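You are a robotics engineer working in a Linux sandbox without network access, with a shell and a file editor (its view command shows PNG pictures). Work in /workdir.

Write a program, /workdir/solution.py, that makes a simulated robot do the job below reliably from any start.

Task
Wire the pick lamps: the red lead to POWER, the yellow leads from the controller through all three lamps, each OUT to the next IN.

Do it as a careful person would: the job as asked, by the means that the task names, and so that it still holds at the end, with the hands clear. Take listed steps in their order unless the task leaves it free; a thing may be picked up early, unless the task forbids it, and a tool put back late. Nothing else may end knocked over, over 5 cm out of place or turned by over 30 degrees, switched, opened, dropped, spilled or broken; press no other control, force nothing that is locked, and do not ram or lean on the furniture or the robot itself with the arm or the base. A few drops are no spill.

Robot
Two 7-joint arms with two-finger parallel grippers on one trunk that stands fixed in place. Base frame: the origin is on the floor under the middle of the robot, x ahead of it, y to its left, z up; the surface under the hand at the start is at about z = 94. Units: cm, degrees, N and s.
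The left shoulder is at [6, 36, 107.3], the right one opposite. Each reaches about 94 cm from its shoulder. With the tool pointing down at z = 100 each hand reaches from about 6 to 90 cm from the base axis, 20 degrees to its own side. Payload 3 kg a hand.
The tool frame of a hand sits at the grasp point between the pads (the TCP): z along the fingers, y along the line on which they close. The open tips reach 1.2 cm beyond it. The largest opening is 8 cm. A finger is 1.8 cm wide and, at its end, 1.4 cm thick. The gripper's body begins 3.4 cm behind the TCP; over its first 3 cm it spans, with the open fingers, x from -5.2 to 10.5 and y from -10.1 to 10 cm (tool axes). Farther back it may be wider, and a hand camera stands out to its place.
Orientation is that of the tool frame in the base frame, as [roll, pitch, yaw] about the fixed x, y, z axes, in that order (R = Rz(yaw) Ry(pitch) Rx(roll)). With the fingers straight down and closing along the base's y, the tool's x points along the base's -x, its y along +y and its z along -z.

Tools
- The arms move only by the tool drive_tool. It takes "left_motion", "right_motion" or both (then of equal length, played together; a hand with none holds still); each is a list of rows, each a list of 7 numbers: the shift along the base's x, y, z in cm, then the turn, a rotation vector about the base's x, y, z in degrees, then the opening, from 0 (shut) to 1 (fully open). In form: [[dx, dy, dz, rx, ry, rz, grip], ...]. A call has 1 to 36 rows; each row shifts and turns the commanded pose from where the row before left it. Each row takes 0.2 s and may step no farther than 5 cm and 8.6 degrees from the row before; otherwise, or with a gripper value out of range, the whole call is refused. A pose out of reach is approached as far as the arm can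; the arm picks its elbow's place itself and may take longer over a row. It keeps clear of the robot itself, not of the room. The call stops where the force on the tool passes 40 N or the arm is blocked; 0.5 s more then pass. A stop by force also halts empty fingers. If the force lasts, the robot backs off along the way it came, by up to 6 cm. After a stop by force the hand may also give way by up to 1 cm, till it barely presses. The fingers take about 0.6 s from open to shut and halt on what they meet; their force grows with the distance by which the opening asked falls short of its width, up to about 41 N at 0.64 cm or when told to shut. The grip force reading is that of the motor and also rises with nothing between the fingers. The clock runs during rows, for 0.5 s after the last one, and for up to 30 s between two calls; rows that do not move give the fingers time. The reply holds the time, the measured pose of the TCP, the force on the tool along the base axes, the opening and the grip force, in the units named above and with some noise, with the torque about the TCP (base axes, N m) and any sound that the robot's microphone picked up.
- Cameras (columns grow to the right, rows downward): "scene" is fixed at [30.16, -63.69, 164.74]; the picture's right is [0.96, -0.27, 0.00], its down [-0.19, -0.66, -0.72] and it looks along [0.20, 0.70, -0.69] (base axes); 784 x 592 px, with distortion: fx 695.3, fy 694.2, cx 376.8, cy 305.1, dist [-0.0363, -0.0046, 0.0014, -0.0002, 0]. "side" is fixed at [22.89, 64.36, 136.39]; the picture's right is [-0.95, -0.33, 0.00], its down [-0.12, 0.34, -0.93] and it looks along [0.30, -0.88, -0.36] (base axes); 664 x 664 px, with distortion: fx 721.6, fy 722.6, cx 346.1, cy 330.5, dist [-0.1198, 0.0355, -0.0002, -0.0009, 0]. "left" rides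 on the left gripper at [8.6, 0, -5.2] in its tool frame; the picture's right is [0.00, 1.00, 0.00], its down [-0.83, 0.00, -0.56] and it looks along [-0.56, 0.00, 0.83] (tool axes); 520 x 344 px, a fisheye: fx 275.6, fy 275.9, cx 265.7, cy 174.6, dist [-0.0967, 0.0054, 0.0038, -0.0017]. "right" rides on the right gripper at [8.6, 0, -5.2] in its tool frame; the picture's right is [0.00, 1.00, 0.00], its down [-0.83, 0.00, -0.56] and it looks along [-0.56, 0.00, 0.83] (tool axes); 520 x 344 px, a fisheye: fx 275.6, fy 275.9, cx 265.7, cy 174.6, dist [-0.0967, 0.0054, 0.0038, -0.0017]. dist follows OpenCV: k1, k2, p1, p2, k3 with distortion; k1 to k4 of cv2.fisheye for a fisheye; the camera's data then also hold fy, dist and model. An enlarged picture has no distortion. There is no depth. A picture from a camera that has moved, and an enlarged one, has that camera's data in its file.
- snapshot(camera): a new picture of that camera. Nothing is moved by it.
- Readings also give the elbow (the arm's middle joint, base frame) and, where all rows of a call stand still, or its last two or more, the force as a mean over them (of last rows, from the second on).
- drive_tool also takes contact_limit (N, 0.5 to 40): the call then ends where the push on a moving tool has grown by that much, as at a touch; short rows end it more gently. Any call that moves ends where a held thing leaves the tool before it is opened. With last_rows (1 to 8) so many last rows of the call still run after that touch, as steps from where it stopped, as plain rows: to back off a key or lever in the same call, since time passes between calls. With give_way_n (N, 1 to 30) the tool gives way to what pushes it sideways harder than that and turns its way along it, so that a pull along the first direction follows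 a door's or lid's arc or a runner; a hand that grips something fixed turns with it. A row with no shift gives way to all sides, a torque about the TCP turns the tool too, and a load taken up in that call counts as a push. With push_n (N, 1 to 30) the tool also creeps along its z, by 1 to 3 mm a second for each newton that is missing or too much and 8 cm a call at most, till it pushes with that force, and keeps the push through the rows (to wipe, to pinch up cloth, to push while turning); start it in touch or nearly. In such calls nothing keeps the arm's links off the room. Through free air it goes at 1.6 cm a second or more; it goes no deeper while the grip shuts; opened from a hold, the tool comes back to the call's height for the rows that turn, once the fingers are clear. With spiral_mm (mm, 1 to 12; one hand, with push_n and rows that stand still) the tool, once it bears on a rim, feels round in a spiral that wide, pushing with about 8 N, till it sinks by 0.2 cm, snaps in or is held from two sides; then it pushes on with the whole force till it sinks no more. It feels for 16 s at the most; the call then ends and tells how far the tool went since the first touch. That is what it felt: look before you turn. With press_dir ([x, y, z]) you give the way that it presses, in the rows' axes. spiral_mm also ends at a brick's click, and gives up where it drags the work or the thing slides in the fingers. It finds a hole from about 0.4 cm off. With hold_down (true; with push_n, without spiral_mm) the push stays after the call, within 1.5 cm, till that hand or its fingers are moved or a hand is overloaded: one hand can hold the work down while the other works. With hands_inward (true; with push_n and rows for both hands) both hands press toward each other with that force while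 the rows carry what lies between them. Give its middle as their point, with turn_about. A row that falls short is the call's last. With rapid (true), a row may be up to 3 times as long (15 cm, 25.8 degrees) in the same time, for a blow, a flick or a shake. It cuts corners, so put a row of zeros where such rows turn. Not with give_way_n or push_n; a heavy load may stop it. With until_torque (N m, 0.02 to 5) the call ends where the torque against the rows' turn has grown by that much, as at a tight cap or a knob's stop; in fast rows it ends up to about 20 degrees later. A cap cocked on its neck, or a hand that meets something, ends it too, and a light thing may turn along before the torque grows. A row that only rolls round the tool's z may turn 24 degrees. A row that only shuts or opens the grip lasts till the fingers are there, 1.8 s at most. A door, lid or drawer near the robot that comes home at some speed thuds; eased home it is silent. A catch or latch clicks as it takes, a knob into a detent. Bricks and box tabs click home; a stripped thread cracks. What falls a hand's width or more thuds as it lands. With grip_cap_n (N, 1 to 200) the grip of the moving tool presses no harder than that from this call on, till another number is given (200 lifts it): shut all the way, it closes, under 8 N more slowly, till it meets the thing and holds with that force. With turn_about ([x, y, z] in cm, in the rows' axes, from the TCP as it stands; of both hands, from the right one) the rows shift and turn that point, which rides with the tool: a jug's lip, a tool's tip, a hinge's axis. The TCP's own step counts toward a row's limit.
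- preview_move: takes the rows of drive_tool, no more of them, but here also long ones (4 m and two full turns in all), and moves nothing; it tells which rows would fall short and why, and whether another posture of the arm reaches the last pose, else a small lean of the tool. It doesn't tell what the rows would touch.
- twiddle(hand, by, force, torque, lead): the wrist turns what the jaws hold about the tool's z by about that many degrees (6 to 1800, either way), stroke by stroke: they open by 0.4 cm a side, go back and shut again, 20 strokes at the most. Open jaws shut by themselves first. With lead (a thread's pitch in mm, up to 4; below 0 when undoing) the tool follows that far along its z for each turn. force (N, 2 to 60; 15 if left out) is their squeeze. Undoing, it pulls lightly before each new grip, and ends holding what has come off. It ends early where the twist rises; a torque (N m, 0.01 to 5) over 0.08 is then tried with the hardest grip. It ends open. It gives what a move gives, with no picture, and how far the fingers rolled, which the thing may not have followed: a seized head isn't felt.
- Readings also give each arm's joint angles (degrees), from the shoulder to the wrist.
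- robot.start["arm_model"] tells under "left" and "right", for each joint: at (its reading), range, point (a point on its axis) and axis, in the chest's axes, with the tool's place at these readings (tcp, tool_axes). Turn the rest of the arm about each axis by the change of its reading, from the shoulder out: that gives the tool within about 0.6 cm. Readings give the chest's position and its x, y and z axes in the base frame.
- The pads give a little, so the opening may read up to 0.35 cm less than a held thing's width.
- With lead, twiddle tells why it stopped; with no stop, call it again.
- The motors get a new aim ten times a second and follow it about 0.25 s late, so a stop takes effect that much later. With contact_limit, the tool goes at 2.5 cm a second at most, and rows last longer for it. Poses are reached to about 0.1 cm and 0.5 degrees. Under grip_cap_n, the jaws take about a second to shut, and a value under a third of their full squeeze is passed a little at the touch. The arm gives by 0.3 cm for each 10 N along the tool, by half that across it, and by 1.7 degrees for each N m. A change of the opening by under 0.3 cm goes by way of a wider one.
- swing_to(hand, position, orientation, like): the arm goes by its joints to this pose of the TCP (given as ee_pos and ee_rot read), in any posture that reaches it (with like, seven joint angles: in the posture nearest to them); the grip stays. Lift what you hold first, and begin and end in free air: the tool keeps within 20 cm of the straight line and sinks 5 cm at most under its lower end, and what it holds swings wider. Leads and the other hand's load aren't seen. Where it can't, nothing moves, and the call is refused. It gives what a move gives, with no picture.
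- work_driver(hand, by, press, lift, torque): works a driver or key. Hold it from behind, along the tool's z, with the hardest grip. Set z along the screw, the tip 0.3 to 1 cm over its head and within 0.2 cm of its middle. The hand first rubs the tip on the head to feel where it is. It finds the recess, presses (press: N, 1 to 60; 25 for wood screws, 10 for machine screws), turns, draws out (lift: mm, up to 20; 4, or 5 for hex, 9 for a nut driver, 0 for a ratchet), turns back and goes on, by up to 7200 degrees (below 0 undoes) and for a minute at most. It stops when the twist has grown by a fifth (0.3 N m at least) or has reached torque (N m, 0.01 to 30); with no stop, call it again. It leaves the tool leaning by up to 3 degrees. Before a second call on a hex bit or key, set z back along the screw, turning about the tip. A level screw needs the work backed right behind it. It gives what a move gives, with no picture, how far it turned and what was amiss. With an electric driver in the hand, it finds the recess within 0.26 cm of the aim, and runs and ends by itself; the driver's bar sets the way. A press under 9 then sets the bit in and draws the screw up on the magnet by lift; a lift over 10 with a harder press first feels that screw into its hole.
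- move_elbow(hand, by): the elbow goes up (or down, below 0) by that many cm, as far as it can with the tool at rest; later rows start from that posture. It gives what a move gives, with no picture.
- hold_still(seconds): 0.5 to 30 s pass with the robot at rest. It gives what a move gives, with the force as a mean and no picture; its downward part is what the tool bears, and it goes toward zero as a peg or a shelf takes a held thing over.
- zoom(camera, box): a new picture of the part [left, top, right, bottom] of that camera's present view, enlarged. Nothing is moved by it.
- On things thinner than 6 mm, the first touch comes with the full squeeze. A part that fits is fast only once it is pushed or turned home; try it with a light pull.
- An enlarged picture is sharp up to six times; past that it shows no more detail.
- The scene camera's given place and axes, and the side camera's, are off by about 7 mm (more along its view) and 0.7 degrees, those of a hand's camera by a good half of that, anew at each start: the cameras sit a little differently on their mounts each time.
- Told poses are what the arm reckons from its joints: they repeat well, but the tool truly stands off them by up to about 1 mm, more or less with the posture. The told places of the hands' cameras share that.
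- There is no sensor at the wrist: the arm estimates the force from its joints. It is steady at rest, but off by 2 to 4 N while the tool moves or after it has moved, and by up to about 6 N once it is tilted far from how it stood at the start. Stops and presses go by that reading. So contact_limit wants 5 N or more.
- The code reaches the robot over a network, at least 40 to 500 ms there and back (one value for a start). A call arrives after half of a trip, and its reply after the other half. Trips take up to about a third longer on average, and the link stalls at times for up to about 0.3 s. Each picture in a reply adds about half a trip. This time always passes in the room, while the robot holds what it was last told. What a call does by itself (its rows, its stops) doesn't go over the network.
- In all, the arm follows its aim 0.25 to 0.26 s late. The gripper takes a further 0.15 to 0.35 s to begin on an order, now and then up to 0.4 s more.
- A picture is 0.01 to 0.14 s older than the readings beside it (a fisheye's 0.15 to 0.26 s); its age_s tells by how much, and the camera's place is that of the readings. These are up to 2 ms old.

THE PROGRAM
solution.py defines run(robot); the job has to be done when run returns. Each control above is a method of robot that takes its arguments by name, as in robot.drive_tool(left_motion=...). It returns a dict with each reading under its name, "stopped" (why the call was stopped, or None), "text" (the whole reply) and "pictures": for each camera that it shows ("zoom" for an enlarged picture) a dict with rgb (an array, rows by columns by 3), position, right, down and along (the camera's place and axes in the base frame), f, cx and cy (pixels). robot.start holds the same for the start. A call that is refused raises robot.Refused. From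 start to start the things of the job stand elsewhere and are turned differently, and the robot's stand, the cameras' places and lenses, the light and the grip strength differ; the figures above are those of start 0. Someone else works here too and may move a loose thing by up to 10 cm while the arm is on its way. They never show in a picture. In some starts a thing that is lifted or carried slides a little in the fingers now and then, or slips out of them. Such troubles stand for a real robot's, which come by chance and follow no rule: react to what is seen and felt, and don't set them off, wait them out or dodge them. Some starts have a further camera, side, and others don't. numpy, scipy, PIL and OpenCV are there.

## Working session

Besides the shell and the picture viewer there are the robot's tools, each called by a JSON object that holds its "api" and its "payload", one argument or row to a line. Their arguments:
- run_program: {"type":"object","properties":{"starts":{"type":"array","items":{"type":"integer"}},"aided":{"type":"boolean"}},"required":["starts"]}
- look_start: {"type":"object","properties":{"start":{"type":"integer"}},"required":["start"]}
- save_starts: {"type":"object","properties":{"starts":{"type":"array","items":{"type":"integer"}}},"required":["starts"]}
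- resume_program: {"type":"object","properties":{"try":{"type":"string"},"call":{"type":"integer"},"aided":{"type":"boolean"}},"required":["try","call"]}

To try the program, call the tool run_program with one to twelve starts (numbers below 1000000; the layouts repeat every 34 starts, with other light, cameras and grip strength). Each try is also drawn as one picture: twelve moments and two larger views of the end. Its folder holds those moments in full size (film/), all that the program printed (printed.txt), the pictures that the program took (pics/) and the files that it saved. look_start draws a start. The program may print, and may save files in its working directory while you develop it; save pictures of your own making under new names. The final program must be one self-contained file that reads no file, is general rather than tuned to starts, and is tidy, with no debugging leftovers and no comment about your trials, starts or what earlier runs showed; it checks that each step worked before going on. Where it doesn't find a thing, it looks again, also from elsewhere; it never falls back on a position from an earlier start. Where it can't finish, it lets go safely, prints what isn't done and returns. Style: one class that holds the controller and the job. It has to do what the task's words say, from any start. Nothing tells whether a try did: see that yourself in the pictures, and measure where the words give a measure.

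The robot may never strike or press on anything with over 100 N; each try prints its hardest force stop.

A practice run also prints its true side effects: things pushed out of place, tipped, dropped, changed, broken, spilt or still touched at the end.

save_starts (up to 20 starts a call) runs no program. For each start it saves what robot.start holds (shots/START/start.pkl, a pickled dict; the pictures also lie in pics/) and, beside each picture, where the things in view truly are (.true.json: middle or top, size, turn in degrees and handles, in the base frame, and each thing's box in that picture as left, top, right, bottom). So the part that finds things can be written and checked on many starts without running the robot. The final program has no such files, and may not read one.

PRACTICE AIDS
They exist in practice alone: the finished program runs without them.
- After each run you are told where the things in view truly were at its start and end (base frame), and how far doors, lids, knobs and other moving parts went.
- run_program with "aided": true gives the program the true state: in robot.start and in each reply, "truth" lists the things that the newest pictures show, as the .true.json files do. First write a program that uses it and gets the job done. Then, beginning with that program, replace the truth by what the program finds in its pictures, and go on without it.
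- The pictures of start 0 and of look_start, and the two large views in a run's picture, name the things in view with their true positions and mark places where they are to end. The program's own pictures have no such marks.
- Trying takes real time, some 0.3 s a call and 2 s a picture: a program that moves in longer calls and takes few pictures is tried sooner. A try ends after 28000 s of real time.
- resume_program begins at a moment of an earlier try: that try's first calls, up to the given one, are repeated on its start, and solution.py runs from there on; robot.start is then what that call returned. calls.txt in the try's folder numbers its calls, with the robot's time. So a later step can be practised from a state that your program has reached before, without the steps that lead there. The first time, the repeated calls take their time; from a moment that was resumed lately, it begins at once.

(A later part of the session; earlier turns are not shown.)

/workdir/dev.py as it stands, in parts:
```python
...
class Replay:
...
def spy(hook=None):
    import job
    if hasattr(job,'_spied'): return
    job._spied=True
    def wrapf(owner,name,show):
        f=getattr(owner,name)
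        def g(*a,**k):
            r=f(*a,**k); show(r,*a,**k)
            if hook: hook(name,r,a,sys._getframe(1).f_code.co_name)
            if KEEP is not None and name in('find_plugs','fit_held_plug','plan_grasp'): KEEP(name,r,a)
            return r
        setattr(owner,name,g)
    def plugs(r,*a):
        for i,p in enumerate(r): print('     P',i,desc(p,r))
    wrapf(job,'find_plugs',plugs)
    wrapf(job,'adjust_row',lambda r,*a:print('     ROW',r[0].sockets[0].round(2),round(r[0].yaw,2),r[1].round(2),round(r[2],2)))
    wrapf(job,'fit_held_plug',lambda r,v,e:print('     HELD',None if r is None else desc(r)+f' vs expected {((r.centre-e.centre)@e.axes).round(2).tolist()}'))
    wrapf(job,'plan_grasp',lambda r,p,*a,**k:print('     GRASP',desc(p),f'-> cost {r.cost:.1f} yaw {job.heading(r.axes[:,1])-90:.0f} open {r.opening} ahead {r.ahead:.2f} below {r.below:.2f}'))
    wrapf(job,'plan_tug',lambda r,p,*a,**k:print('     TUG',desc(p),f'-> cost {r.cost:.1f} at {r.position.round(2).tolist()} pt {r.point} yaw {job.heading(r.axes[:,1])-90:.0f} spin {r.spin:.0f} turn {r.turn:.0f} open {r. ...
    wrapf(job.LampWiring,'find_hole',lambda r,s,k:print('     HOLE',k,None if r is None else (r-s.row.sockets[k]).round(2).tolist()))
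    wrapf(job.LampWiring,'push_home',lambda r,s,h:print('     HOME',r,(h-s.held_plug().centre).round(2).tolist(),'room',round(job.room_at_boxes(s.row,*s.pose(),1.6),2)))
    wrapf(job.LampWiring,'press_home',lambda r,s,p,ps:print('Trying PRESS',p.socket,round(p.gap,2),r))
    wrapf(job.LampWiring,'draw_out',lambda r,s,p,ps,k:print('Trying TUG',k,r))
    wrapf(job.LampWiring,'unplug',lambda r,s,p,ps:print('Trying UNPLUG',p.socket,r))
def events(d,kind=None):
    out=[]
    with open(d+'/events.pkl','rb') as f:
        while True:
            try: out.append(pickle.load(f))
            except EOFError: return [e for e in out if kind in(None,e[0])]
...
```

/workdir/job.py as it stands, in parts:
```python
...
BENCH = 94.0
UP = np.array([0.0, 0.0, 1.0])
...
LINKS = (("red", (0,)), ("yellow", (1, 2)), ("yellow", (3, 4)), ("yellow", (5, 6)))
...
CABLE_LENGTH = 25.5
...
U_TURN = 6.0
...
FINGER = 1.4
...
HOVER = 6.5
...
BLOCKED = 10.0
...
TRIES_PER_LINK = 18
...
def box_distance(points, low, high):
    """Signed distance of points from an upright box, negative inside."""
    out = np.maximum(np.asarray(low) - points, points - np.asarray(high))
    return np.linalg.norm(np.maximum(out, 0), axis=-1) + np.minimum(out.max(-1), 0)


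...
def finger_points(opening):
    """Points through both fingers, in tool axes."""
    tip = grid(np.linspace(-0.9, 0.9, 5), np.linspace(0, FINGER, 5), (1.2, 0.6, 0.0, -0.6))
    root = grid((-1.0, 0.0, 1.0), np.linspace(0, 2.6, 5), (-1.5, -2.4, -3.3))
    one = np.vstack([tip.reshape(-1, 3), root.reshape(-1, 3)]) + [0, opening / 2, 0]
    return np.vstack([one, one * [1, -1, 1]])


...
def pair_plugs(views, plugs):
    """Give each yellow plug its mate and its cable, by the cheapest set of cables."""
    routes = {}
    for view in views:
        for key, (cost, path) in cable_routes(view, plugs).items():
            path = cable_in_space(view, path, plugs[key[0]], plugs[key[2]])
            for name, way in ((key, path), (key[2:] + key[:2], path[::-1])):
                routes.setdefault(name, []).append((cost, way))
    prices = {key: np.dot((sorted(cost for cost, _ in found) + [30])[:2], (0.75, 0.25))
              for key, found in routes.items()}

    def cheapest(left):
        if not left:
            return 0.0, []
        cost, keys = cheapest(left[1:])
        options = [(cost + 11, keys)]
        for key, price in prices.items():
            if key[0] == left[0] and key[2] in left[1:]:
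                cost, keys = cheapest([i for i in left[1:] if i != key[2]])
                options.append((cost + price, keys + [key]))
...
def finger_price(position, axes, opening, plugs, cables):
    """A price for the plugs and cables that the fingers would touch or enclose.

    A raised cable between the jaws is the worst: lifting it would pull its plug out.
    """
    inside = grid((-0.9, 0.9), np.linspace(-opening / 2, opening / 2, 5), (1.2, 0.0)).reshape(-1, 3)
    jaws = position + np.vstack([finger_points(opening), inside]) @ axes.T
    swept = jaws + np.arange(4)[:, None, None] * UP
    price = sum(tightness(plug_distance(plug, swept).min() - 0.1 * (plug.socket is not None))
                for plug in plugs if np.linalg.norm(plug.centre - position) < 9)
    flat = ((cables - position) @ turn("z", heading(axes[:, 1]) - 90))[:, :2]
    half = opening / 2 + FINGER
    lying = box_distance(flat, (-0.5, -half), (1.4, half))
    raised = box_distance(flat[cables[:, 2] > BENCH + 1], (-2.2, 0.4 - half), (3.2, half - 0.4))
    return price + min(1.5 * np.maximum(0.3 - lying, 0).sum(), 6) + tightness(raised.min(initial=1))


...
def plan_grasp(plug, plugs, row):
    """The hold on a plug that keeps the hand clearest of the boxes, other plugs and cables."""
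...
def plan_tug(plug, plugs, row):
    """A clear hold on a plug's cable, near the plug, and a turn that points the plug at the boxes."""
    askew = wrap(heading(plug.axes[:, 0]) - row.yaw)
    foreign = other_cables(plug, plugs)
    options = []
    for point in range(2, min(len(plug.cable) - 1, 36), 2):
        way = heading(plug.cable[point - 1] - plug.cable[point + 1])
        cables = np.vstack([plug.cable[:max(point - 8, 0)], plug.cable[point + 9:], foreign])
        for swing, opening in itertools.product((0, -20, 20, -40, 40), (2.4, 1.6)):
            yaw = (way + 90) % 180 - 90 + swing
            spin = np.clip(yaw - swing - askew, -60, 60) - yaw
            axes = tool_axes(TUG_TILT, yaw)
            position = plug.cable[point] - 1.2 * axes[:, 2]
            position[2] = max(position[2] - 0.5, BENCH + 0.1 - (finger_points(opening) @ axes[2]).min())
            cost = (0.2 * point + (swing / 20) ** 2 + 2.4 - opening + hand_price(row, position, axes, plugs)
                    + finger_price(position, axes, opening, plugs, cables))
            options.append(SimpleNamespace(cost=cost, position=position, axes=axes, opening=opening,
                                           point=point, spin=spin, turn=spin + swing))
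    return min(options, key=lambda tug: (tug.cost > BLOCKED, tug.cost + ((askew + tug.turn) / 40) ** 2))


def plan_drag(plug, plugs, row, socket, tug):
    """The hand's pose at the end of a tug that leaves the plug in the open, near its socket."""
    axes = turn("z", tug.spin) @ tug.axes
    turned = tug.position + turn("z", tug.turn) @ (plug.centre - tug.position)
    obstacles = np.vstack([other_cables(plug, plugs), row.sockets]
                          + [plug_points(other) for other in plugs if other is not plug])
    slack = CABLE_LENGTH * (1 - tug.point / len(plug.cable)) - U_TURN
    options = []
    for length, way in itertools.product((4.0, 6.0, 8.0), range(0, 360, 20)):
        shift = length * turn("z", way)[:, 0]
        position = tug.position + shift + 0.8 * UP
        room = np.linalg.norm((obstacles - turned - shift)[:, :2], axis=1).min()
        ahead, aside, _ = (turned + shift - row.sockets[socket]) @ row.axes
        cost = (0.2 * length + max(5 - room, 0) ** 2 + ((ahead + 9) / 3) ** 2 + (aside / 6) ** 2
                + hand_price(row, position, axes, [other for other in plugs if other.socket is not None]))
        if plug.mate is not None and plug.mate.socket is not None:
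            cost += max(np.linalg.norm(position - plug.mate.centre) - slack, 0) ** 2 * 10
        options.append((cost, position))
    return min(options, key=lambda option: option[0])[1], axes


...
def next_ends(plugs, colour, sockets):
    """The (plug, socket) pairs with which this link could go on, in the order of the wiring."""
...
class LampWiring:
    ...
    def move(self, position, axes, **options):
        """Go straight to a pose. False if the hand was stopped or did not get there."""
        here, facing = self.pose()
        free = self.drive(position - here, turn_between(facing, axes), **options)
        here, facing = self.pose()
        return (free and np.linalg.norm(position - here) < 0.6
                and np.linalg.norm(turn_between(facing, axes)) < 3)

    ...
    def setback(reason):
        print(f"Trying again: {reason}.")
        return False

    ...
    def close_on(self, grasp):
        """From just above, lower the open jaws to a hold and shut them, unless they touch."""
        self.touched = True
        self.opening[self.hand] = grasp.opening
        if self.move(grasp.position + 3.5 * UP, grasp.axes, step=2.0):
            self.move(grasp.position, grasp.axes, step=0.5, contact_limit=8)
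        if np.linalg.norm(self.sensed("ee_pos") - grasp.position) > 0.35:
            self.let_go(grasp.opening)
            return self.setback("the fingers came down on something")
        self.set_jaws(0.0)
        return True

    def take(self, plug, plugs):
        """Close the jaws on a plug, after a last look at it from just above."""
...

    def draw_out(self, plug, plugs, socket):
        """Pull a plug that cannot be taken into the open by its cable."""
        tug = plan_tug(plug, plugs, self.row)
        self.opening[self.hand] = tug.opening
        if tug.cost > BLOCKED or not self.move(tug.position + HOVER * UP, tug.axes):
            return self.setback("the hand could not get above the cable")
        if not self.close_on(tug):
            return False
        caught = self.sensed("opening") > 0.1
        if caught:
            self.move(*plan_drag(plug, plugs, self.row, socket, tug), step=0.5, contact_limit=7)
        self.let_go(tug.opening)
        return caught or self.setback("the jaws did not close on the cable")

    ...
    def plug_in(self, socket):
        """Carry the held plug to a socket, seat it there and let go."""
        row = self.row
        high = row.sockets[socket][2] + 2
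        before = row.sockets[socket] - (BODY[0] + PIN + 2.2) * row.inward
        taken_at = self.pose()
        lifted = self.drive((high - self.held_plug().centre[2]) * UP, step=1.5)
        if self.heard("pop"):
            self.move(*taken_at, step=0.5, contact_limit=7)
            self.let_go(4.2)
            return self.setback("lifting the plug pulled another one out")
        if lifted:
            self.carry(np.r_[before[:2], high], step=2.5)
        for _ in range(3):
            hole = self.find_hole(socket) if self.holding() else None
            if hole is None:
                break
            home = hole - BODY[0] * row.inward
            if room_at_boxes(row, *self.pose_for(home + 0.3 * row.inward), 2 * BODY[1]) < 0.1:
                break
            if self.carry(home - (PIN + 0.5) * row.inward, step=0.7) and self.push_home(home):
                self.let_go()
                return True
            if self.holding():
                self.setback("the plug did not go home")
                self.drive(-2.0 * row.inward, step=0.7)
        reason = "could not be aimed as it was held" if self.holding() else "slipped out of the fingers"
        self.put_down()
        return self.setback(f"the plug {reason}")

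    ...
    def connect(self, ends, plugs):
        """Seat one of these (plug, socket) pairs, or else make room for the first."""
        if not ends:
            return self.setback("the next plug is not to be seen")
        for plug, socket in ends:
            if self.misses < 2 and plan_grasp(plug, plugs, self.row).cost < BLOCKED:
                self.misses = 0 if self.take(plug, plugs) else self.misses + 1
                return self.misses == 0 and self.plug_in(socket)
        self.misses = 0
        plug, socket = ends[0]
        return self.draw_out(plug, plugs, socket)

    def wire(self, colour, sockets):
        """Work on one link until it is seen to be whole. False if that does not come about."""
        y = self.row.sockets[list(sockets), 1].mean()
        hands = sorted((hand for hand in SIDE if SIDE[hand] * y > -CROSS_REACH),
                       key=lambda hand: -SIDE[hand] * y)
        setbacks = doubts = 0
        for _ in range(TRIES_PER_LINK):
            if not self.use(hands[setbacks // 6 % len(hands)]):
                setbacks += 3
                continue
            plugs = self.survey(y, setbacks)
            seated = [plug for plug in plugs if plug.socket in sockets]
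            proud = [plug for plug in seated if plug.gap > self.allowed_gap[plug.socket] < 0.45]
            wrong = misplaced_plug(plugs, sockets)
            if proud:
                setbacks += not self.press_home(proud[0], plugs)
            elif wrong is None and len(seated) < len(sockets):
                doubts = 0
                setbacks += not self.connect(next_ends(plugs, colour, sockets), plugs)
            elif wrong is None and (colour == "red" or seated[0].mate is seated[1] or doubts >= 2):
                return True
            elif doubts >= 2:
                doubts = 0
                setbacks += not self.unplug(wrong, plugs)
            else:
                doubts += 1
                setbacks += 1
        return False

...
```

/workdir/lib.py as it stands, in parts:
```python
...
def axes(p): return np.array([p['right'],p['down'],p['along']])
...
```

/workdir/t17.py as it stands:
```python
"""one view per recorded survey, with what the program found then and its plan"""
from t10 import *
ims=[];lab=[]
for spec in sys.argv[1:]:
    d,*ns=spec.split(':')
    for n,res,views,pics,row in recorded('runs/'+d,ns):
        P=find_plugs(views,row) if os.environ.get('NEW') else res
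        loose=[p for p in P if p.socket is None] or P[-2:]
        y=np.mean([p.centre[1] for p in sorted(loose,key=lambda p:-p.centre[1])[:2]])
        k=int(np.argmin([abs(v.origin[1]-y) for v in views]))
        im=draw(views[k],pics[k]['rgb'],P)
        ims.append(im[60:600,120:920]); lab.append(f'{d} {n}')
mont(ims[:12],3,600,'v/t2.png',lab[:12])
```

```bash
cd /workdir && python - <<'E'
import dev
for d in ['016_start603','016_start778','016_start393','016_start498','015_start41']:
    print(d,[ (e[1]) for e in dev.events('runs/'+d,'find_plugs')])
E
grep -n "TUG\|GRASP" runs/016_start603/log.txt | cut -c1-200 | head -60
```

```text
016_start603 [16, 35, 39, 63, 74, 85, 96, 115, 130, 147, 164, 168, 185, 202, 207, 211, 216, 220]
016_start778 [16, 33, 37, 56, 73, 88, 105, 122, 126, 143, 154, 165, 176, 187, 204, 209, 213, 218, 222]
016_start393 [16, 33, 37, 54, 71, 86, 103, 120, 124, 143, 154, 165, 176, 193, 198, 202, 207, 211]
016_start498 [16, 33, 37, 54, 71, 86, 103, 120, 124, 128, 142, 159, 163, 180, 184, 188, 199, 209, 213, 217, 228, 240, 251, 268, 273, 277, 282, 286]
015_start41 [16, 33, 37, 54, 71, 86, 103, 120, 124, 141, 158, 163, 167, 172, 176]
23:     GRASP r [69.53, 16.0, 94.81] ypr [0.2, -0.0, 2.1] s0.75 -> cost 0.0 yaw 0 open 2.8 ahead 0.95 below 1.10
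24:     GRASP r [69.53, 16.0, 94.81] ypr [0.2, -0.0, 2.1] s0.75 -> cost 0.0 yaw 0 open 2.8 ahead 0.95 below 1.10
27:     GRASP r [69.38, 15.88, 94.79] ypr [-0.6, 0.3, 0.1] s0.75 -> cost 0.0 yaw -1 open 2.8 ahead 0.95 below 1.10
66:     GRASP y [61.33, 12.87, 94.89] ypr [-1.3, -3.8, -0.6] s0.89 -> cost 66.3 yaw -1 open 2.2 ahead 0.95 below 1.10
67:     GRASP y [61.48, 4.95, 94.82] ypr [1.1, -0.7, 3.1] s0.72 -> cost 0.0 yaw 1 open 2.8 ahead 0.95 below 1.10
68:     GRASP y [61.48, 4.95, 94.82] ypr [1.1, -0.7, 3.1] s0.72 -> cost 0.0 yaw 1 open 2.8 ahead 0.95 below 1.10
71:     GRASP y [61.33, 4.9, 94.8] ypr [2.1, 0.6, 2.7] s0.72 -> cost 0.0 yaw 2 open 2.8 ahead 0.95 below 1.10
110:     GRASP y [63.33, 14.32, 94.83] ypr [32.5, -0.4, -1.2] s0.60 -> cost 506.6 yaw 8 open 2.2 ahead 1.20 below 1.30
111:     TUG y [63.33, 14.32, 94.83] ypr [32.5, -0.4, -1.2] s0.60 -> cost 1.2 at [58.7, 10.77, 95.46] pt 6 yaw 47 spin -32 turn -32 open 2.4
119:Trying TUG 1 True
131:     GRASP y [68.67, 14.13, 94.81] ypr [31.9, -0.2, 2.0] s0.71 -> cost 56.0 yaw 16 open 2.8 ahead 1.20 below 1.10
132:     TUG y [68.67, 14.13, 94.81] ypr [31.9, -0.2, 2.0] s0.71 -> cost 0.8 at [64.6, 11.67, 95.46] pt 4 yaw 30 spin -32 turn -32 open 2.4
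140:Trying TUG 1 True
152:     GRASP y [65.91, 14.06, 94.81] ypr [38.7, -0.3, 2.5] s0.74 -> cost 167.9 yaw 23 open 2.2 ahead 1.20 below 1.30
153:     TUG y [65.91, 14.06, 94.81] ypr [38.7, -0.3, 2.5] s0.74 -> cost 1.6 at [62.0, 11.16, 95.46] pt 4 yaw 32 spin -39 turn -39 open 1.6
161:Trying TUG 1 True
173:     GRASP y [70.09, 12.6, 94.98] ypr [16.5, -0.5, -0.6] s0.68 -> cost 0.0 yaw 17 open 2.8 ahead 0.95 below 1.10
174:     GRASP y [70.09, 12.6, 94.98] ypr [16.5, -0.5, -0.6] s0.68 -> cost 0.0 yaw 17 open 2.8 ahead 0.95 below 1.10
177:     GRASP y [70.03, 12.61, 94.88] ypr [15.6, 3.5, -0.2] s0.68 -> cost 0.0 yaw 16 open 2.8 ahead 0.95 below 1.10
230:     GRASP y [67.62, -4.45, 95.02] ypr [-4.7, 0.4, -1.7] s0.76 -> cost 0.0 yaw -5 open 2.8 ahead 0.95 below 1.10
231:     GRASP y [67.62, -4.45, 95.02] ypr [-4.7, 0.4, -1.7] s0.76 -> cost 0.0 yaw -5 open 2.8 ahead 0.95 below 1.10
234:     GRASP y [67.15, -4.37, 94.95] ypr [-4.8, 1.4, -0.1] s0.76 -> cost 0.0 yaw -5 open 2.8 ahead 0.95 below 1.10
261:     GRASP y [67.19, -12.26, 94.82] ypr [-18.7, -0.1, 2.5] s0.69 -> cost 0.0 yaw -19 open 2.8 ahead 0.95 below 1.10
262:     GRASP y [67.19, -12.26, 94.82] ypr [-18.7, -0.1, 2.5] s0.69 -> cost 0.0 yaw -19 open 2.8 ahead 0.95 below 1.10
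265:     GRASP y [67.19, -12.28, 94.8] ypr [-17.7, -0.1, 2.4] s0.69 -> cost 0.0 yaw -18 open 2.8 ahead 0.95 below 1.10
303:     GRASP y [60.65, -18.88, 94.87] ypr [0.9, -3.7, -2.2] s0.70 -> cost 0.0 yaw 1 open 2.8 ahead 0.95 below 1.10
304:     GRASP y [60.65, -18.88, 94.87] ypr [0.9, -3.7, -2.2] s0.70 -> cost 0.0 yaw 1 open 2.8 ahead 0.95 below 1.10
307:     GRASP y [60.51, -18.81, 94.8] ypr [5.2, -0.8, -1.6] s0.70 -> cost 0.0 yaw 5 open 2.8 ahead 0.95 below 1.10
334:     GRASP y [63.39, -27.83, 94.79] ypr [-50.7, -0.1, -0.0] s0.87 -> cost 0.1 yaw -51 open 2.8 ahead 0.95 below 1.10
335:     GRASP y [63.39, -27.83, 94.79] ypr [-50.7, -0.1, -0.0] s0.87 -> cost 0.1 yaw -51 open 2.8 ahead 0.95 below 1.10
338:     GRASP y [63.37, -27.88, 94.78] ypr [-48.1, 0.5, 0.2] s0.87 -> cost 0.0 yaw -48 open 2.8 ahead 0.95 below 1.10
```

```bash
cd /workdir && python t17.py 016_start603:16:35:39:63:74:85 016_start778:16:126:143:154:165:176
```

```text
(no output)
```

View /workdir/v/t2.png

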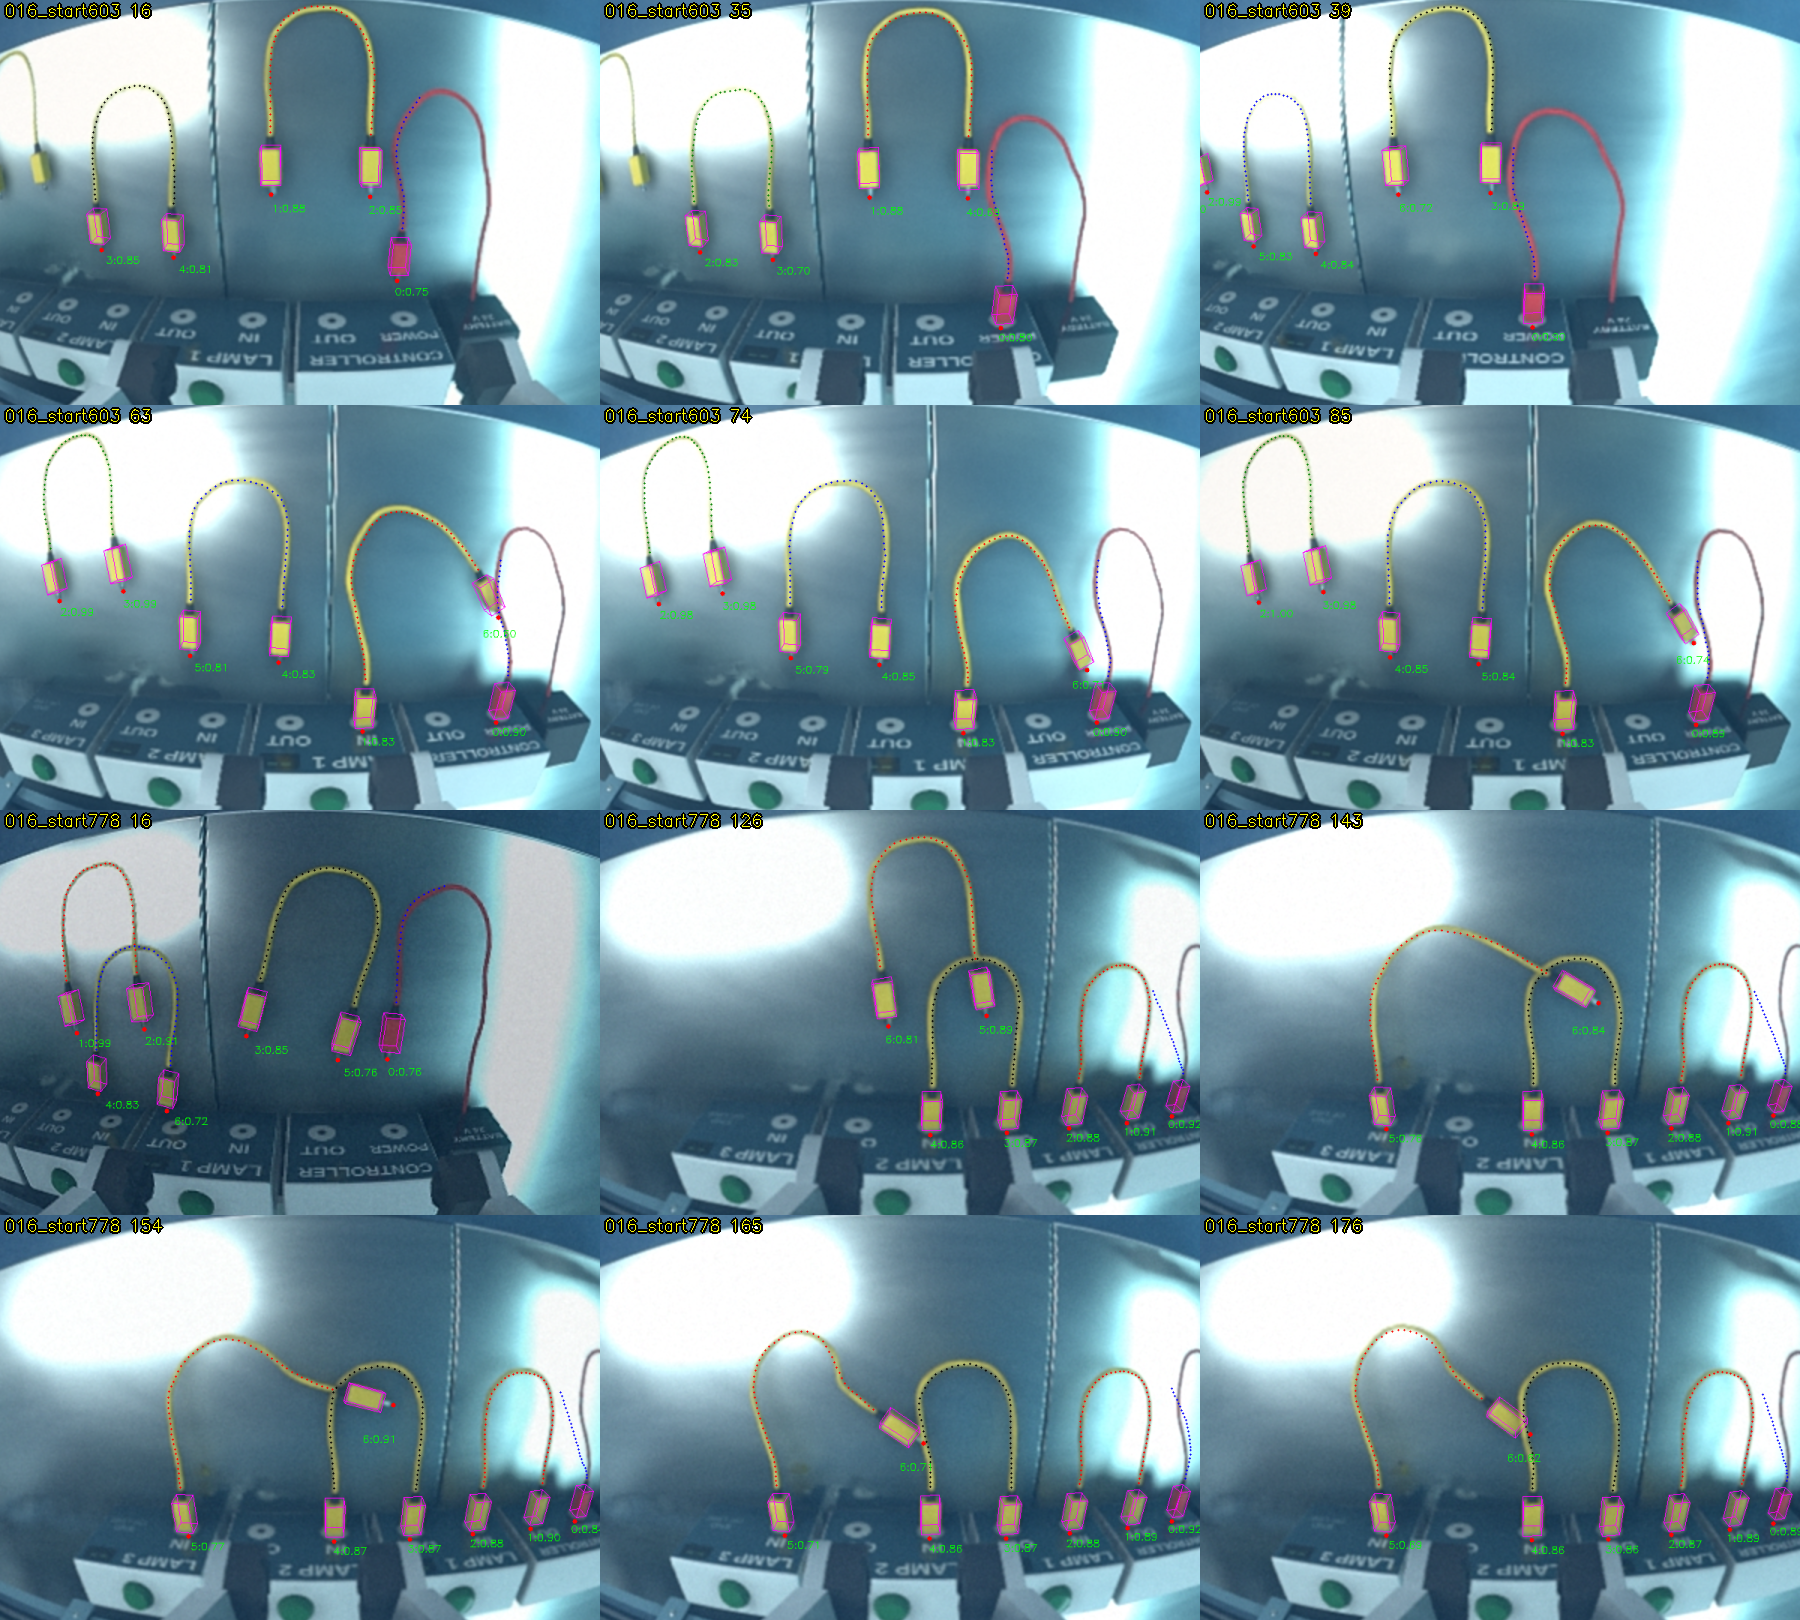

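```bash
cd /workdir && cp job.py job_v3.py && python - <<'E'
s=open('job.py').read()
def rep(a,b):
    global s
    assert s.count(a)==1,(s.count(a),a)
    s=s.replace(a,b)
rep("home + 0.3 * row.inward","home + 0.1 * row.inward")
rep("self.move(grasp.position, grasp.axes, step=0.5, contact_limit=8)","self.move(grasp.position, grasp.axes, step=0.25, contact_limit=8)")
rep("position[2] = max(position[2] - 0.5, BENCH + 0.1 - (finger_points(opening) @ axes[2]).min())",
    "position[2] = max(position[2] - 0.5, BENCH + 0.13 - (finger_points(opening) @ axes[2]).min())")
rep('''    half = opening / 2 + FINGER
    lying = box_distance(flat, (-0.5, -half), (1.4, half))
    raised = box_distance(flat[cables[:, 2] > BENCH + 1], (-2.2, 0.4 - half), (3.2, half - 0.4))
''','''    half = opening / 2
    lying = box_distance(flat, (-0.5, -half - FINGER), (1.4, half + FINGER))
    raised = box_distance(flat[cables[:, 2] > BENCH + 1], (-2.2, -half - 0.5), (3.2, half + 0.5))
''')
rep('''    slack = CABLE_LENGTH * (1 - tug.point / len(plug.cable)) - U_TURN
    options = []
    for length, way in itertools.product((4.0, 6.0, 8.0), range(0, 360, 20)):''',
'''    rest = CABLE_LENGTH * (1 - tug.point / len(plug.cable))
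    options = []
    for length, way in itertools.product((2.5, 4.0, 6.0, 8.0), range(0, 360, 20)):''')
rep('''            cost += max(np.linalg.norm(position - plug.mate.centre) - slack, 0) ** 2 * 10
''','''            now, then = np.linalg.norm([tug.position, position] - plug.mate.centre, axis=1)
            stretch, buckle = then - max(rest - U_TURN, now - 0.5), length - 0.35 * rest
            cost += 10 * (max(stretch, 0) ** 2 + max(buckle, 0) ** 2)
''')
rep('''    prices = {key: np.dot((sorted(cost for cost, _ in found) + [30])[:2], (0.75, 0.25))
              for key, found in routes.items()}
''','''    prices = {key: np.dot((sorted(cost for cost, _ in found) + [30])[:2], (0.75, 0.25))
              - 6 * (("yellow", (plugs[key[0]].socket, plugs[key[2]].socket)) in LINKS)
              for key, found in routes.items()}
''')
rep('''        if not ends:
            return self.setback("the next plug is not to be seen")
        for plug, socket in ends:
            if self.misses < 2 and plan_grasp(plug, plugs, self.row).cost < BLOCKED:
                self.misses = 0 if self.take(plug, plugs) else self.misses + 1
                return self.misses == 0 and self.plug_in(socket)
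        self.misses = 0
        plug, socket = ends[0]
        return self.draw_out(plug, plugs, socket)
''','''        for plug, socket in ends:
            if self.misses < 2 and plan_grasp(plug, plugs, self.row).cost < BLOCKED:
                self.misses = 0 if self.take(plug, plugs) else self.misses + 1
                return self.misses == 0 and self.plug_in(socket)
            self.misses = 0
            tug = plan_tug(plug, plugs, self.row)
            if tug.cost < BLOCKED:
                return self.draw_out(plug, plugs, socket, tug)
        return self.setback("there is no room for the fingers" if ends else "the next plug is not to be seen")
''')
rep('''        """Seat one of these (plug, socket) pairs, or else make room for the first."""''',
'''        """Seat, or else make room for, the first of these (plug, socket) pairs that allows it."""''')
rep('''    def draw_out(self, plug, plugs, socket):
        """Pull a plug that cannot be taken into the open by its cable."""
        tug = plan_tug(plug, plugs, self.row)
        self.opening[self.hand] = tug.opening
        if tug.cost > BLOCKED or not self.move(tug.position + HOVER * UP, tug.axes):''',
'''    def draw_out(self, plug, plugs, socket, tug):
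        """Pull a plug that cannot be taken into the open by its cable."""
        self.opening[self.hand] = tug.opening
        if not self.move(tug.position + HOVER * UP, tug.axes):''')
open('job.py','w').write(s)
d=open('dev.py').read()
d=d.replace("lambda r,s,p,ps,k:print('Trying TUG',k,r)","lambda r,s,p,ps,k,t:print('Trying TUG',k,r)")
open('dev.py','w').write(d)
E
sed -n '/^def pair_plugs/,/^def find_plugs/p' job.py | head -40; cat solution.py
```

```text
def pair_plugs(views, plugs):
    """Give each yellow plug its mate and its cable, by the cheapest set of cables."""
    routes = {}
    for view in views:
        for key, (cost, path) in cable_routes(view, plugs).items():
            path = cable_in_space(view, path, plugs[key[0]], plugs[key[2]])
            for name, way in ((key, path), (key[2:] + key[:2], path[::-1])):
                routes.setdefault(name, []).append((cost, way))
    prices = {key: np.dot((sorted(cost for cost, _ in found) + [30])[:2], (0.75, 0.25))
              - 6 * (("yellow", (plugs[key[0]].socket, plugs[key[2]].socket)) in LINKS)
              for key, found in routes.items()}

    def cheapest(left):
        if not left:
            return 0.0, []
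        cost, keys = cheapest(left[1:])
        options = [(cost + 11, keys)]
        for key, price in prices.items():
            if key[0] == left[0] and key[2] in left[1:]:
                cost, keys = cheapest([i for i in left[1:] if i != key[2]])
                options.append((cost + price, keys + [key]))
        return min(options)

    for key in cheapest(list(range(len(plugs))))[1]:
        one, other = plugs[key[0]], plugs[key[2]]
        path = min(routes[key], key=lambda route: route[0])[1]
        one.mate, one.cable, other.mate, other.cable = other, path, one, path[::-1]
        one.price = other.price = prices[key]
        point_pin_away(one, key[1])
        point_pin_away(other, key[3])


def find_plugs(views, row):
import sys
sys.path.insert(0,'/workdir')
import dev, job
def run(robot):
    dev.spy(); dev.run(robot,job.run)
```

```bash
cd /workdir && python - <<'E'
s=open('job.py').read()
def rep(a,b):
    global s
    assert s.count(a)==1,(s.count(a),a)
    s=s.replace(a,b)
rep("        for _ in range(TRIES_PER_LINK):\n","        for attempt in range(TRIES_PER_LINK):\n")
rep("""                setbacks += not self.connect(next_ends(plugs, colour, sockets), plugs)
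""","""                ends = next_ends(plugs, colour, sockets)
                setbacks += not self.connect(ends if attempt < 6 else ends[::-1], plugs)
""")
open('job.py','w').write(s)
E
V=1 python t10.py runs/016_start498 120 124 128 2>&1 | cut -c1-200
```

```text
016_start498 120 t 2.7 7 -> 7 0:0.09/0.92 1:0.09/0.85 2:0.10/0.87 3:0.09/0.84 4:0.04/0.81 | loose y(48.7,-16.9,94.8)/0.74 y(54.8,-12.2,94.9)/0.68
    0 r [57.75, 21.17, 97.6] ypr [1.2, 0.3, 0.3] s0.92 sock 0 gap 0.09
    1 y [57.76, 14.78, 97.6] ypr [0.9, 0.4, 0.5] s0.85 sock 1 gap 0.09 mate 2 -1.4 L27.5 curl 185
    2 y [57.75, 7.86, 97.6] ypr [0.9, 0.1, 0.9] s0.87 sock 2 gap 0.10 mate 1 -1.4 L27.5 curl -185
    3 y [57.76, 1.46, 97.6] ypr [-0.3, -0.0, -0.4] s0.84 sock 3 gap 0.09 mate 4 -1.8 L27.0 curl 189
    4 y [57.81, -5.4, 97.59] ypr [0.2, -0.0, 0.5] s0.81 sock 4 gap 0.04 mate 3 -1.8 L27.0 curl -189
    5 y [48.71, -16.94, 94.8] ypr [-50.3, 0.1, 2.6] s0.74 mate 6 2.6 L26.0 curl -194
    6 y [54.84, -12.15, 94.94] ypr [-60.3, 0.2, 2.9] s0.68 mate 5 2.6 L26.0 curl 194
016_start498 124 t 2.8 7 -> 7 0:0.08/0.90 1:0.09/0.85 2:0.09/0.87 3:0.06/0.85 4:0.07/0.84 | loose y(54.9,-12.2,94.9)/0.78 y(48.6,-17.0,94.8)/0.66
    0 r [57.76, 21.18, 97.6] ypr [1.3, 0.6, 0.6] s0.90 sock 0 gap 0.08
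    1 y [57.75, 14.78, 97.6] ypr [0.8, 0.3, 0.9] s0.85 sock 1 gap 0.09 mate 2 -1.4 L27.5 curl 189
    2 y [57.76, 7.85, 97.6] ypr [0.6, 0.1, -0.5] s0.87 sock 2 gap 0.09 mate 1 -1.4 L27.5 curl -189
    3 y [57.79, 1.48, 97.59] ypr [-0.4, 0.1, 0.0] s0.85 sock 3 gap 0.06 mate 4 -0.9 L27.0 curl 179
    4 y [57.78, -5.43, 97.58] ypr [-1.0, 0.3, 0.3] s0.84 sock 4 gap 0.07 mate 3 -0.9 L27.0 curl -179
    5 y [54.88, -12.19, 94.87] ypr [-61.8, 0.0, 7.8] s0.78 mate 6 2.7 L25.5 curl 195
    6 y [48.63, -16.98, 94.8] ypr [-54.8, 0.0, -2.0] s0.66 mate 5 2.7 L25.5 curl -195
016_start498 128 t 2.8 7 -> 7 0:0.12/0.90 1:0.04/0.88 2:0.01/0.85 3:0.06/0.89 4:-0.02/0.82 | loose y(48.7,-16.9,94.8)/0.78 y(55.0,-12.1,94.9)/0.67
    0 r [57.72, 21.22, 97.6] ypr [0.9, 0.2, 0.2] s0.90 sock 0 gap 0.12
    1 y [57.8, 14.81, 97.6] ypr [0.8, 0.3, 0.4] s0.88 sock 1 gap 0.04 mate 2 -1.0 L27.5 curl 188
    2 y [57.83, 7.88, 97.6] ypr [0.9, 0.2, 0.9] s0.85 sock 2 gap 0.01 mate 1 -1.0 L27.5 curl -188
    3 y [57.79, 1.49, 97.59] ypr [0.4, 0.1, 0.2] s0.89 sock 3 gap 0.06 mate 4 -1.9 L26.5 curl 185
    4 y [57.87, -5.42, 97.6] ypr [-0.4, -0.2, -0.2] s0.82 sock 4 gap -0.02 mate 3 -1.9 L26.5 curl -185
    5 y [48.69, -16.94, 94.79] ypr [-53.9, 0.1, -0.4] s0.78 mate 6 2.5 L25.5 curl -186
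    6 y [54.96, -12.13, 94.85] ypr [-61.2, 0.7, 4.1] s0.67 mate 5 2.5 L25.5 curl 186
```

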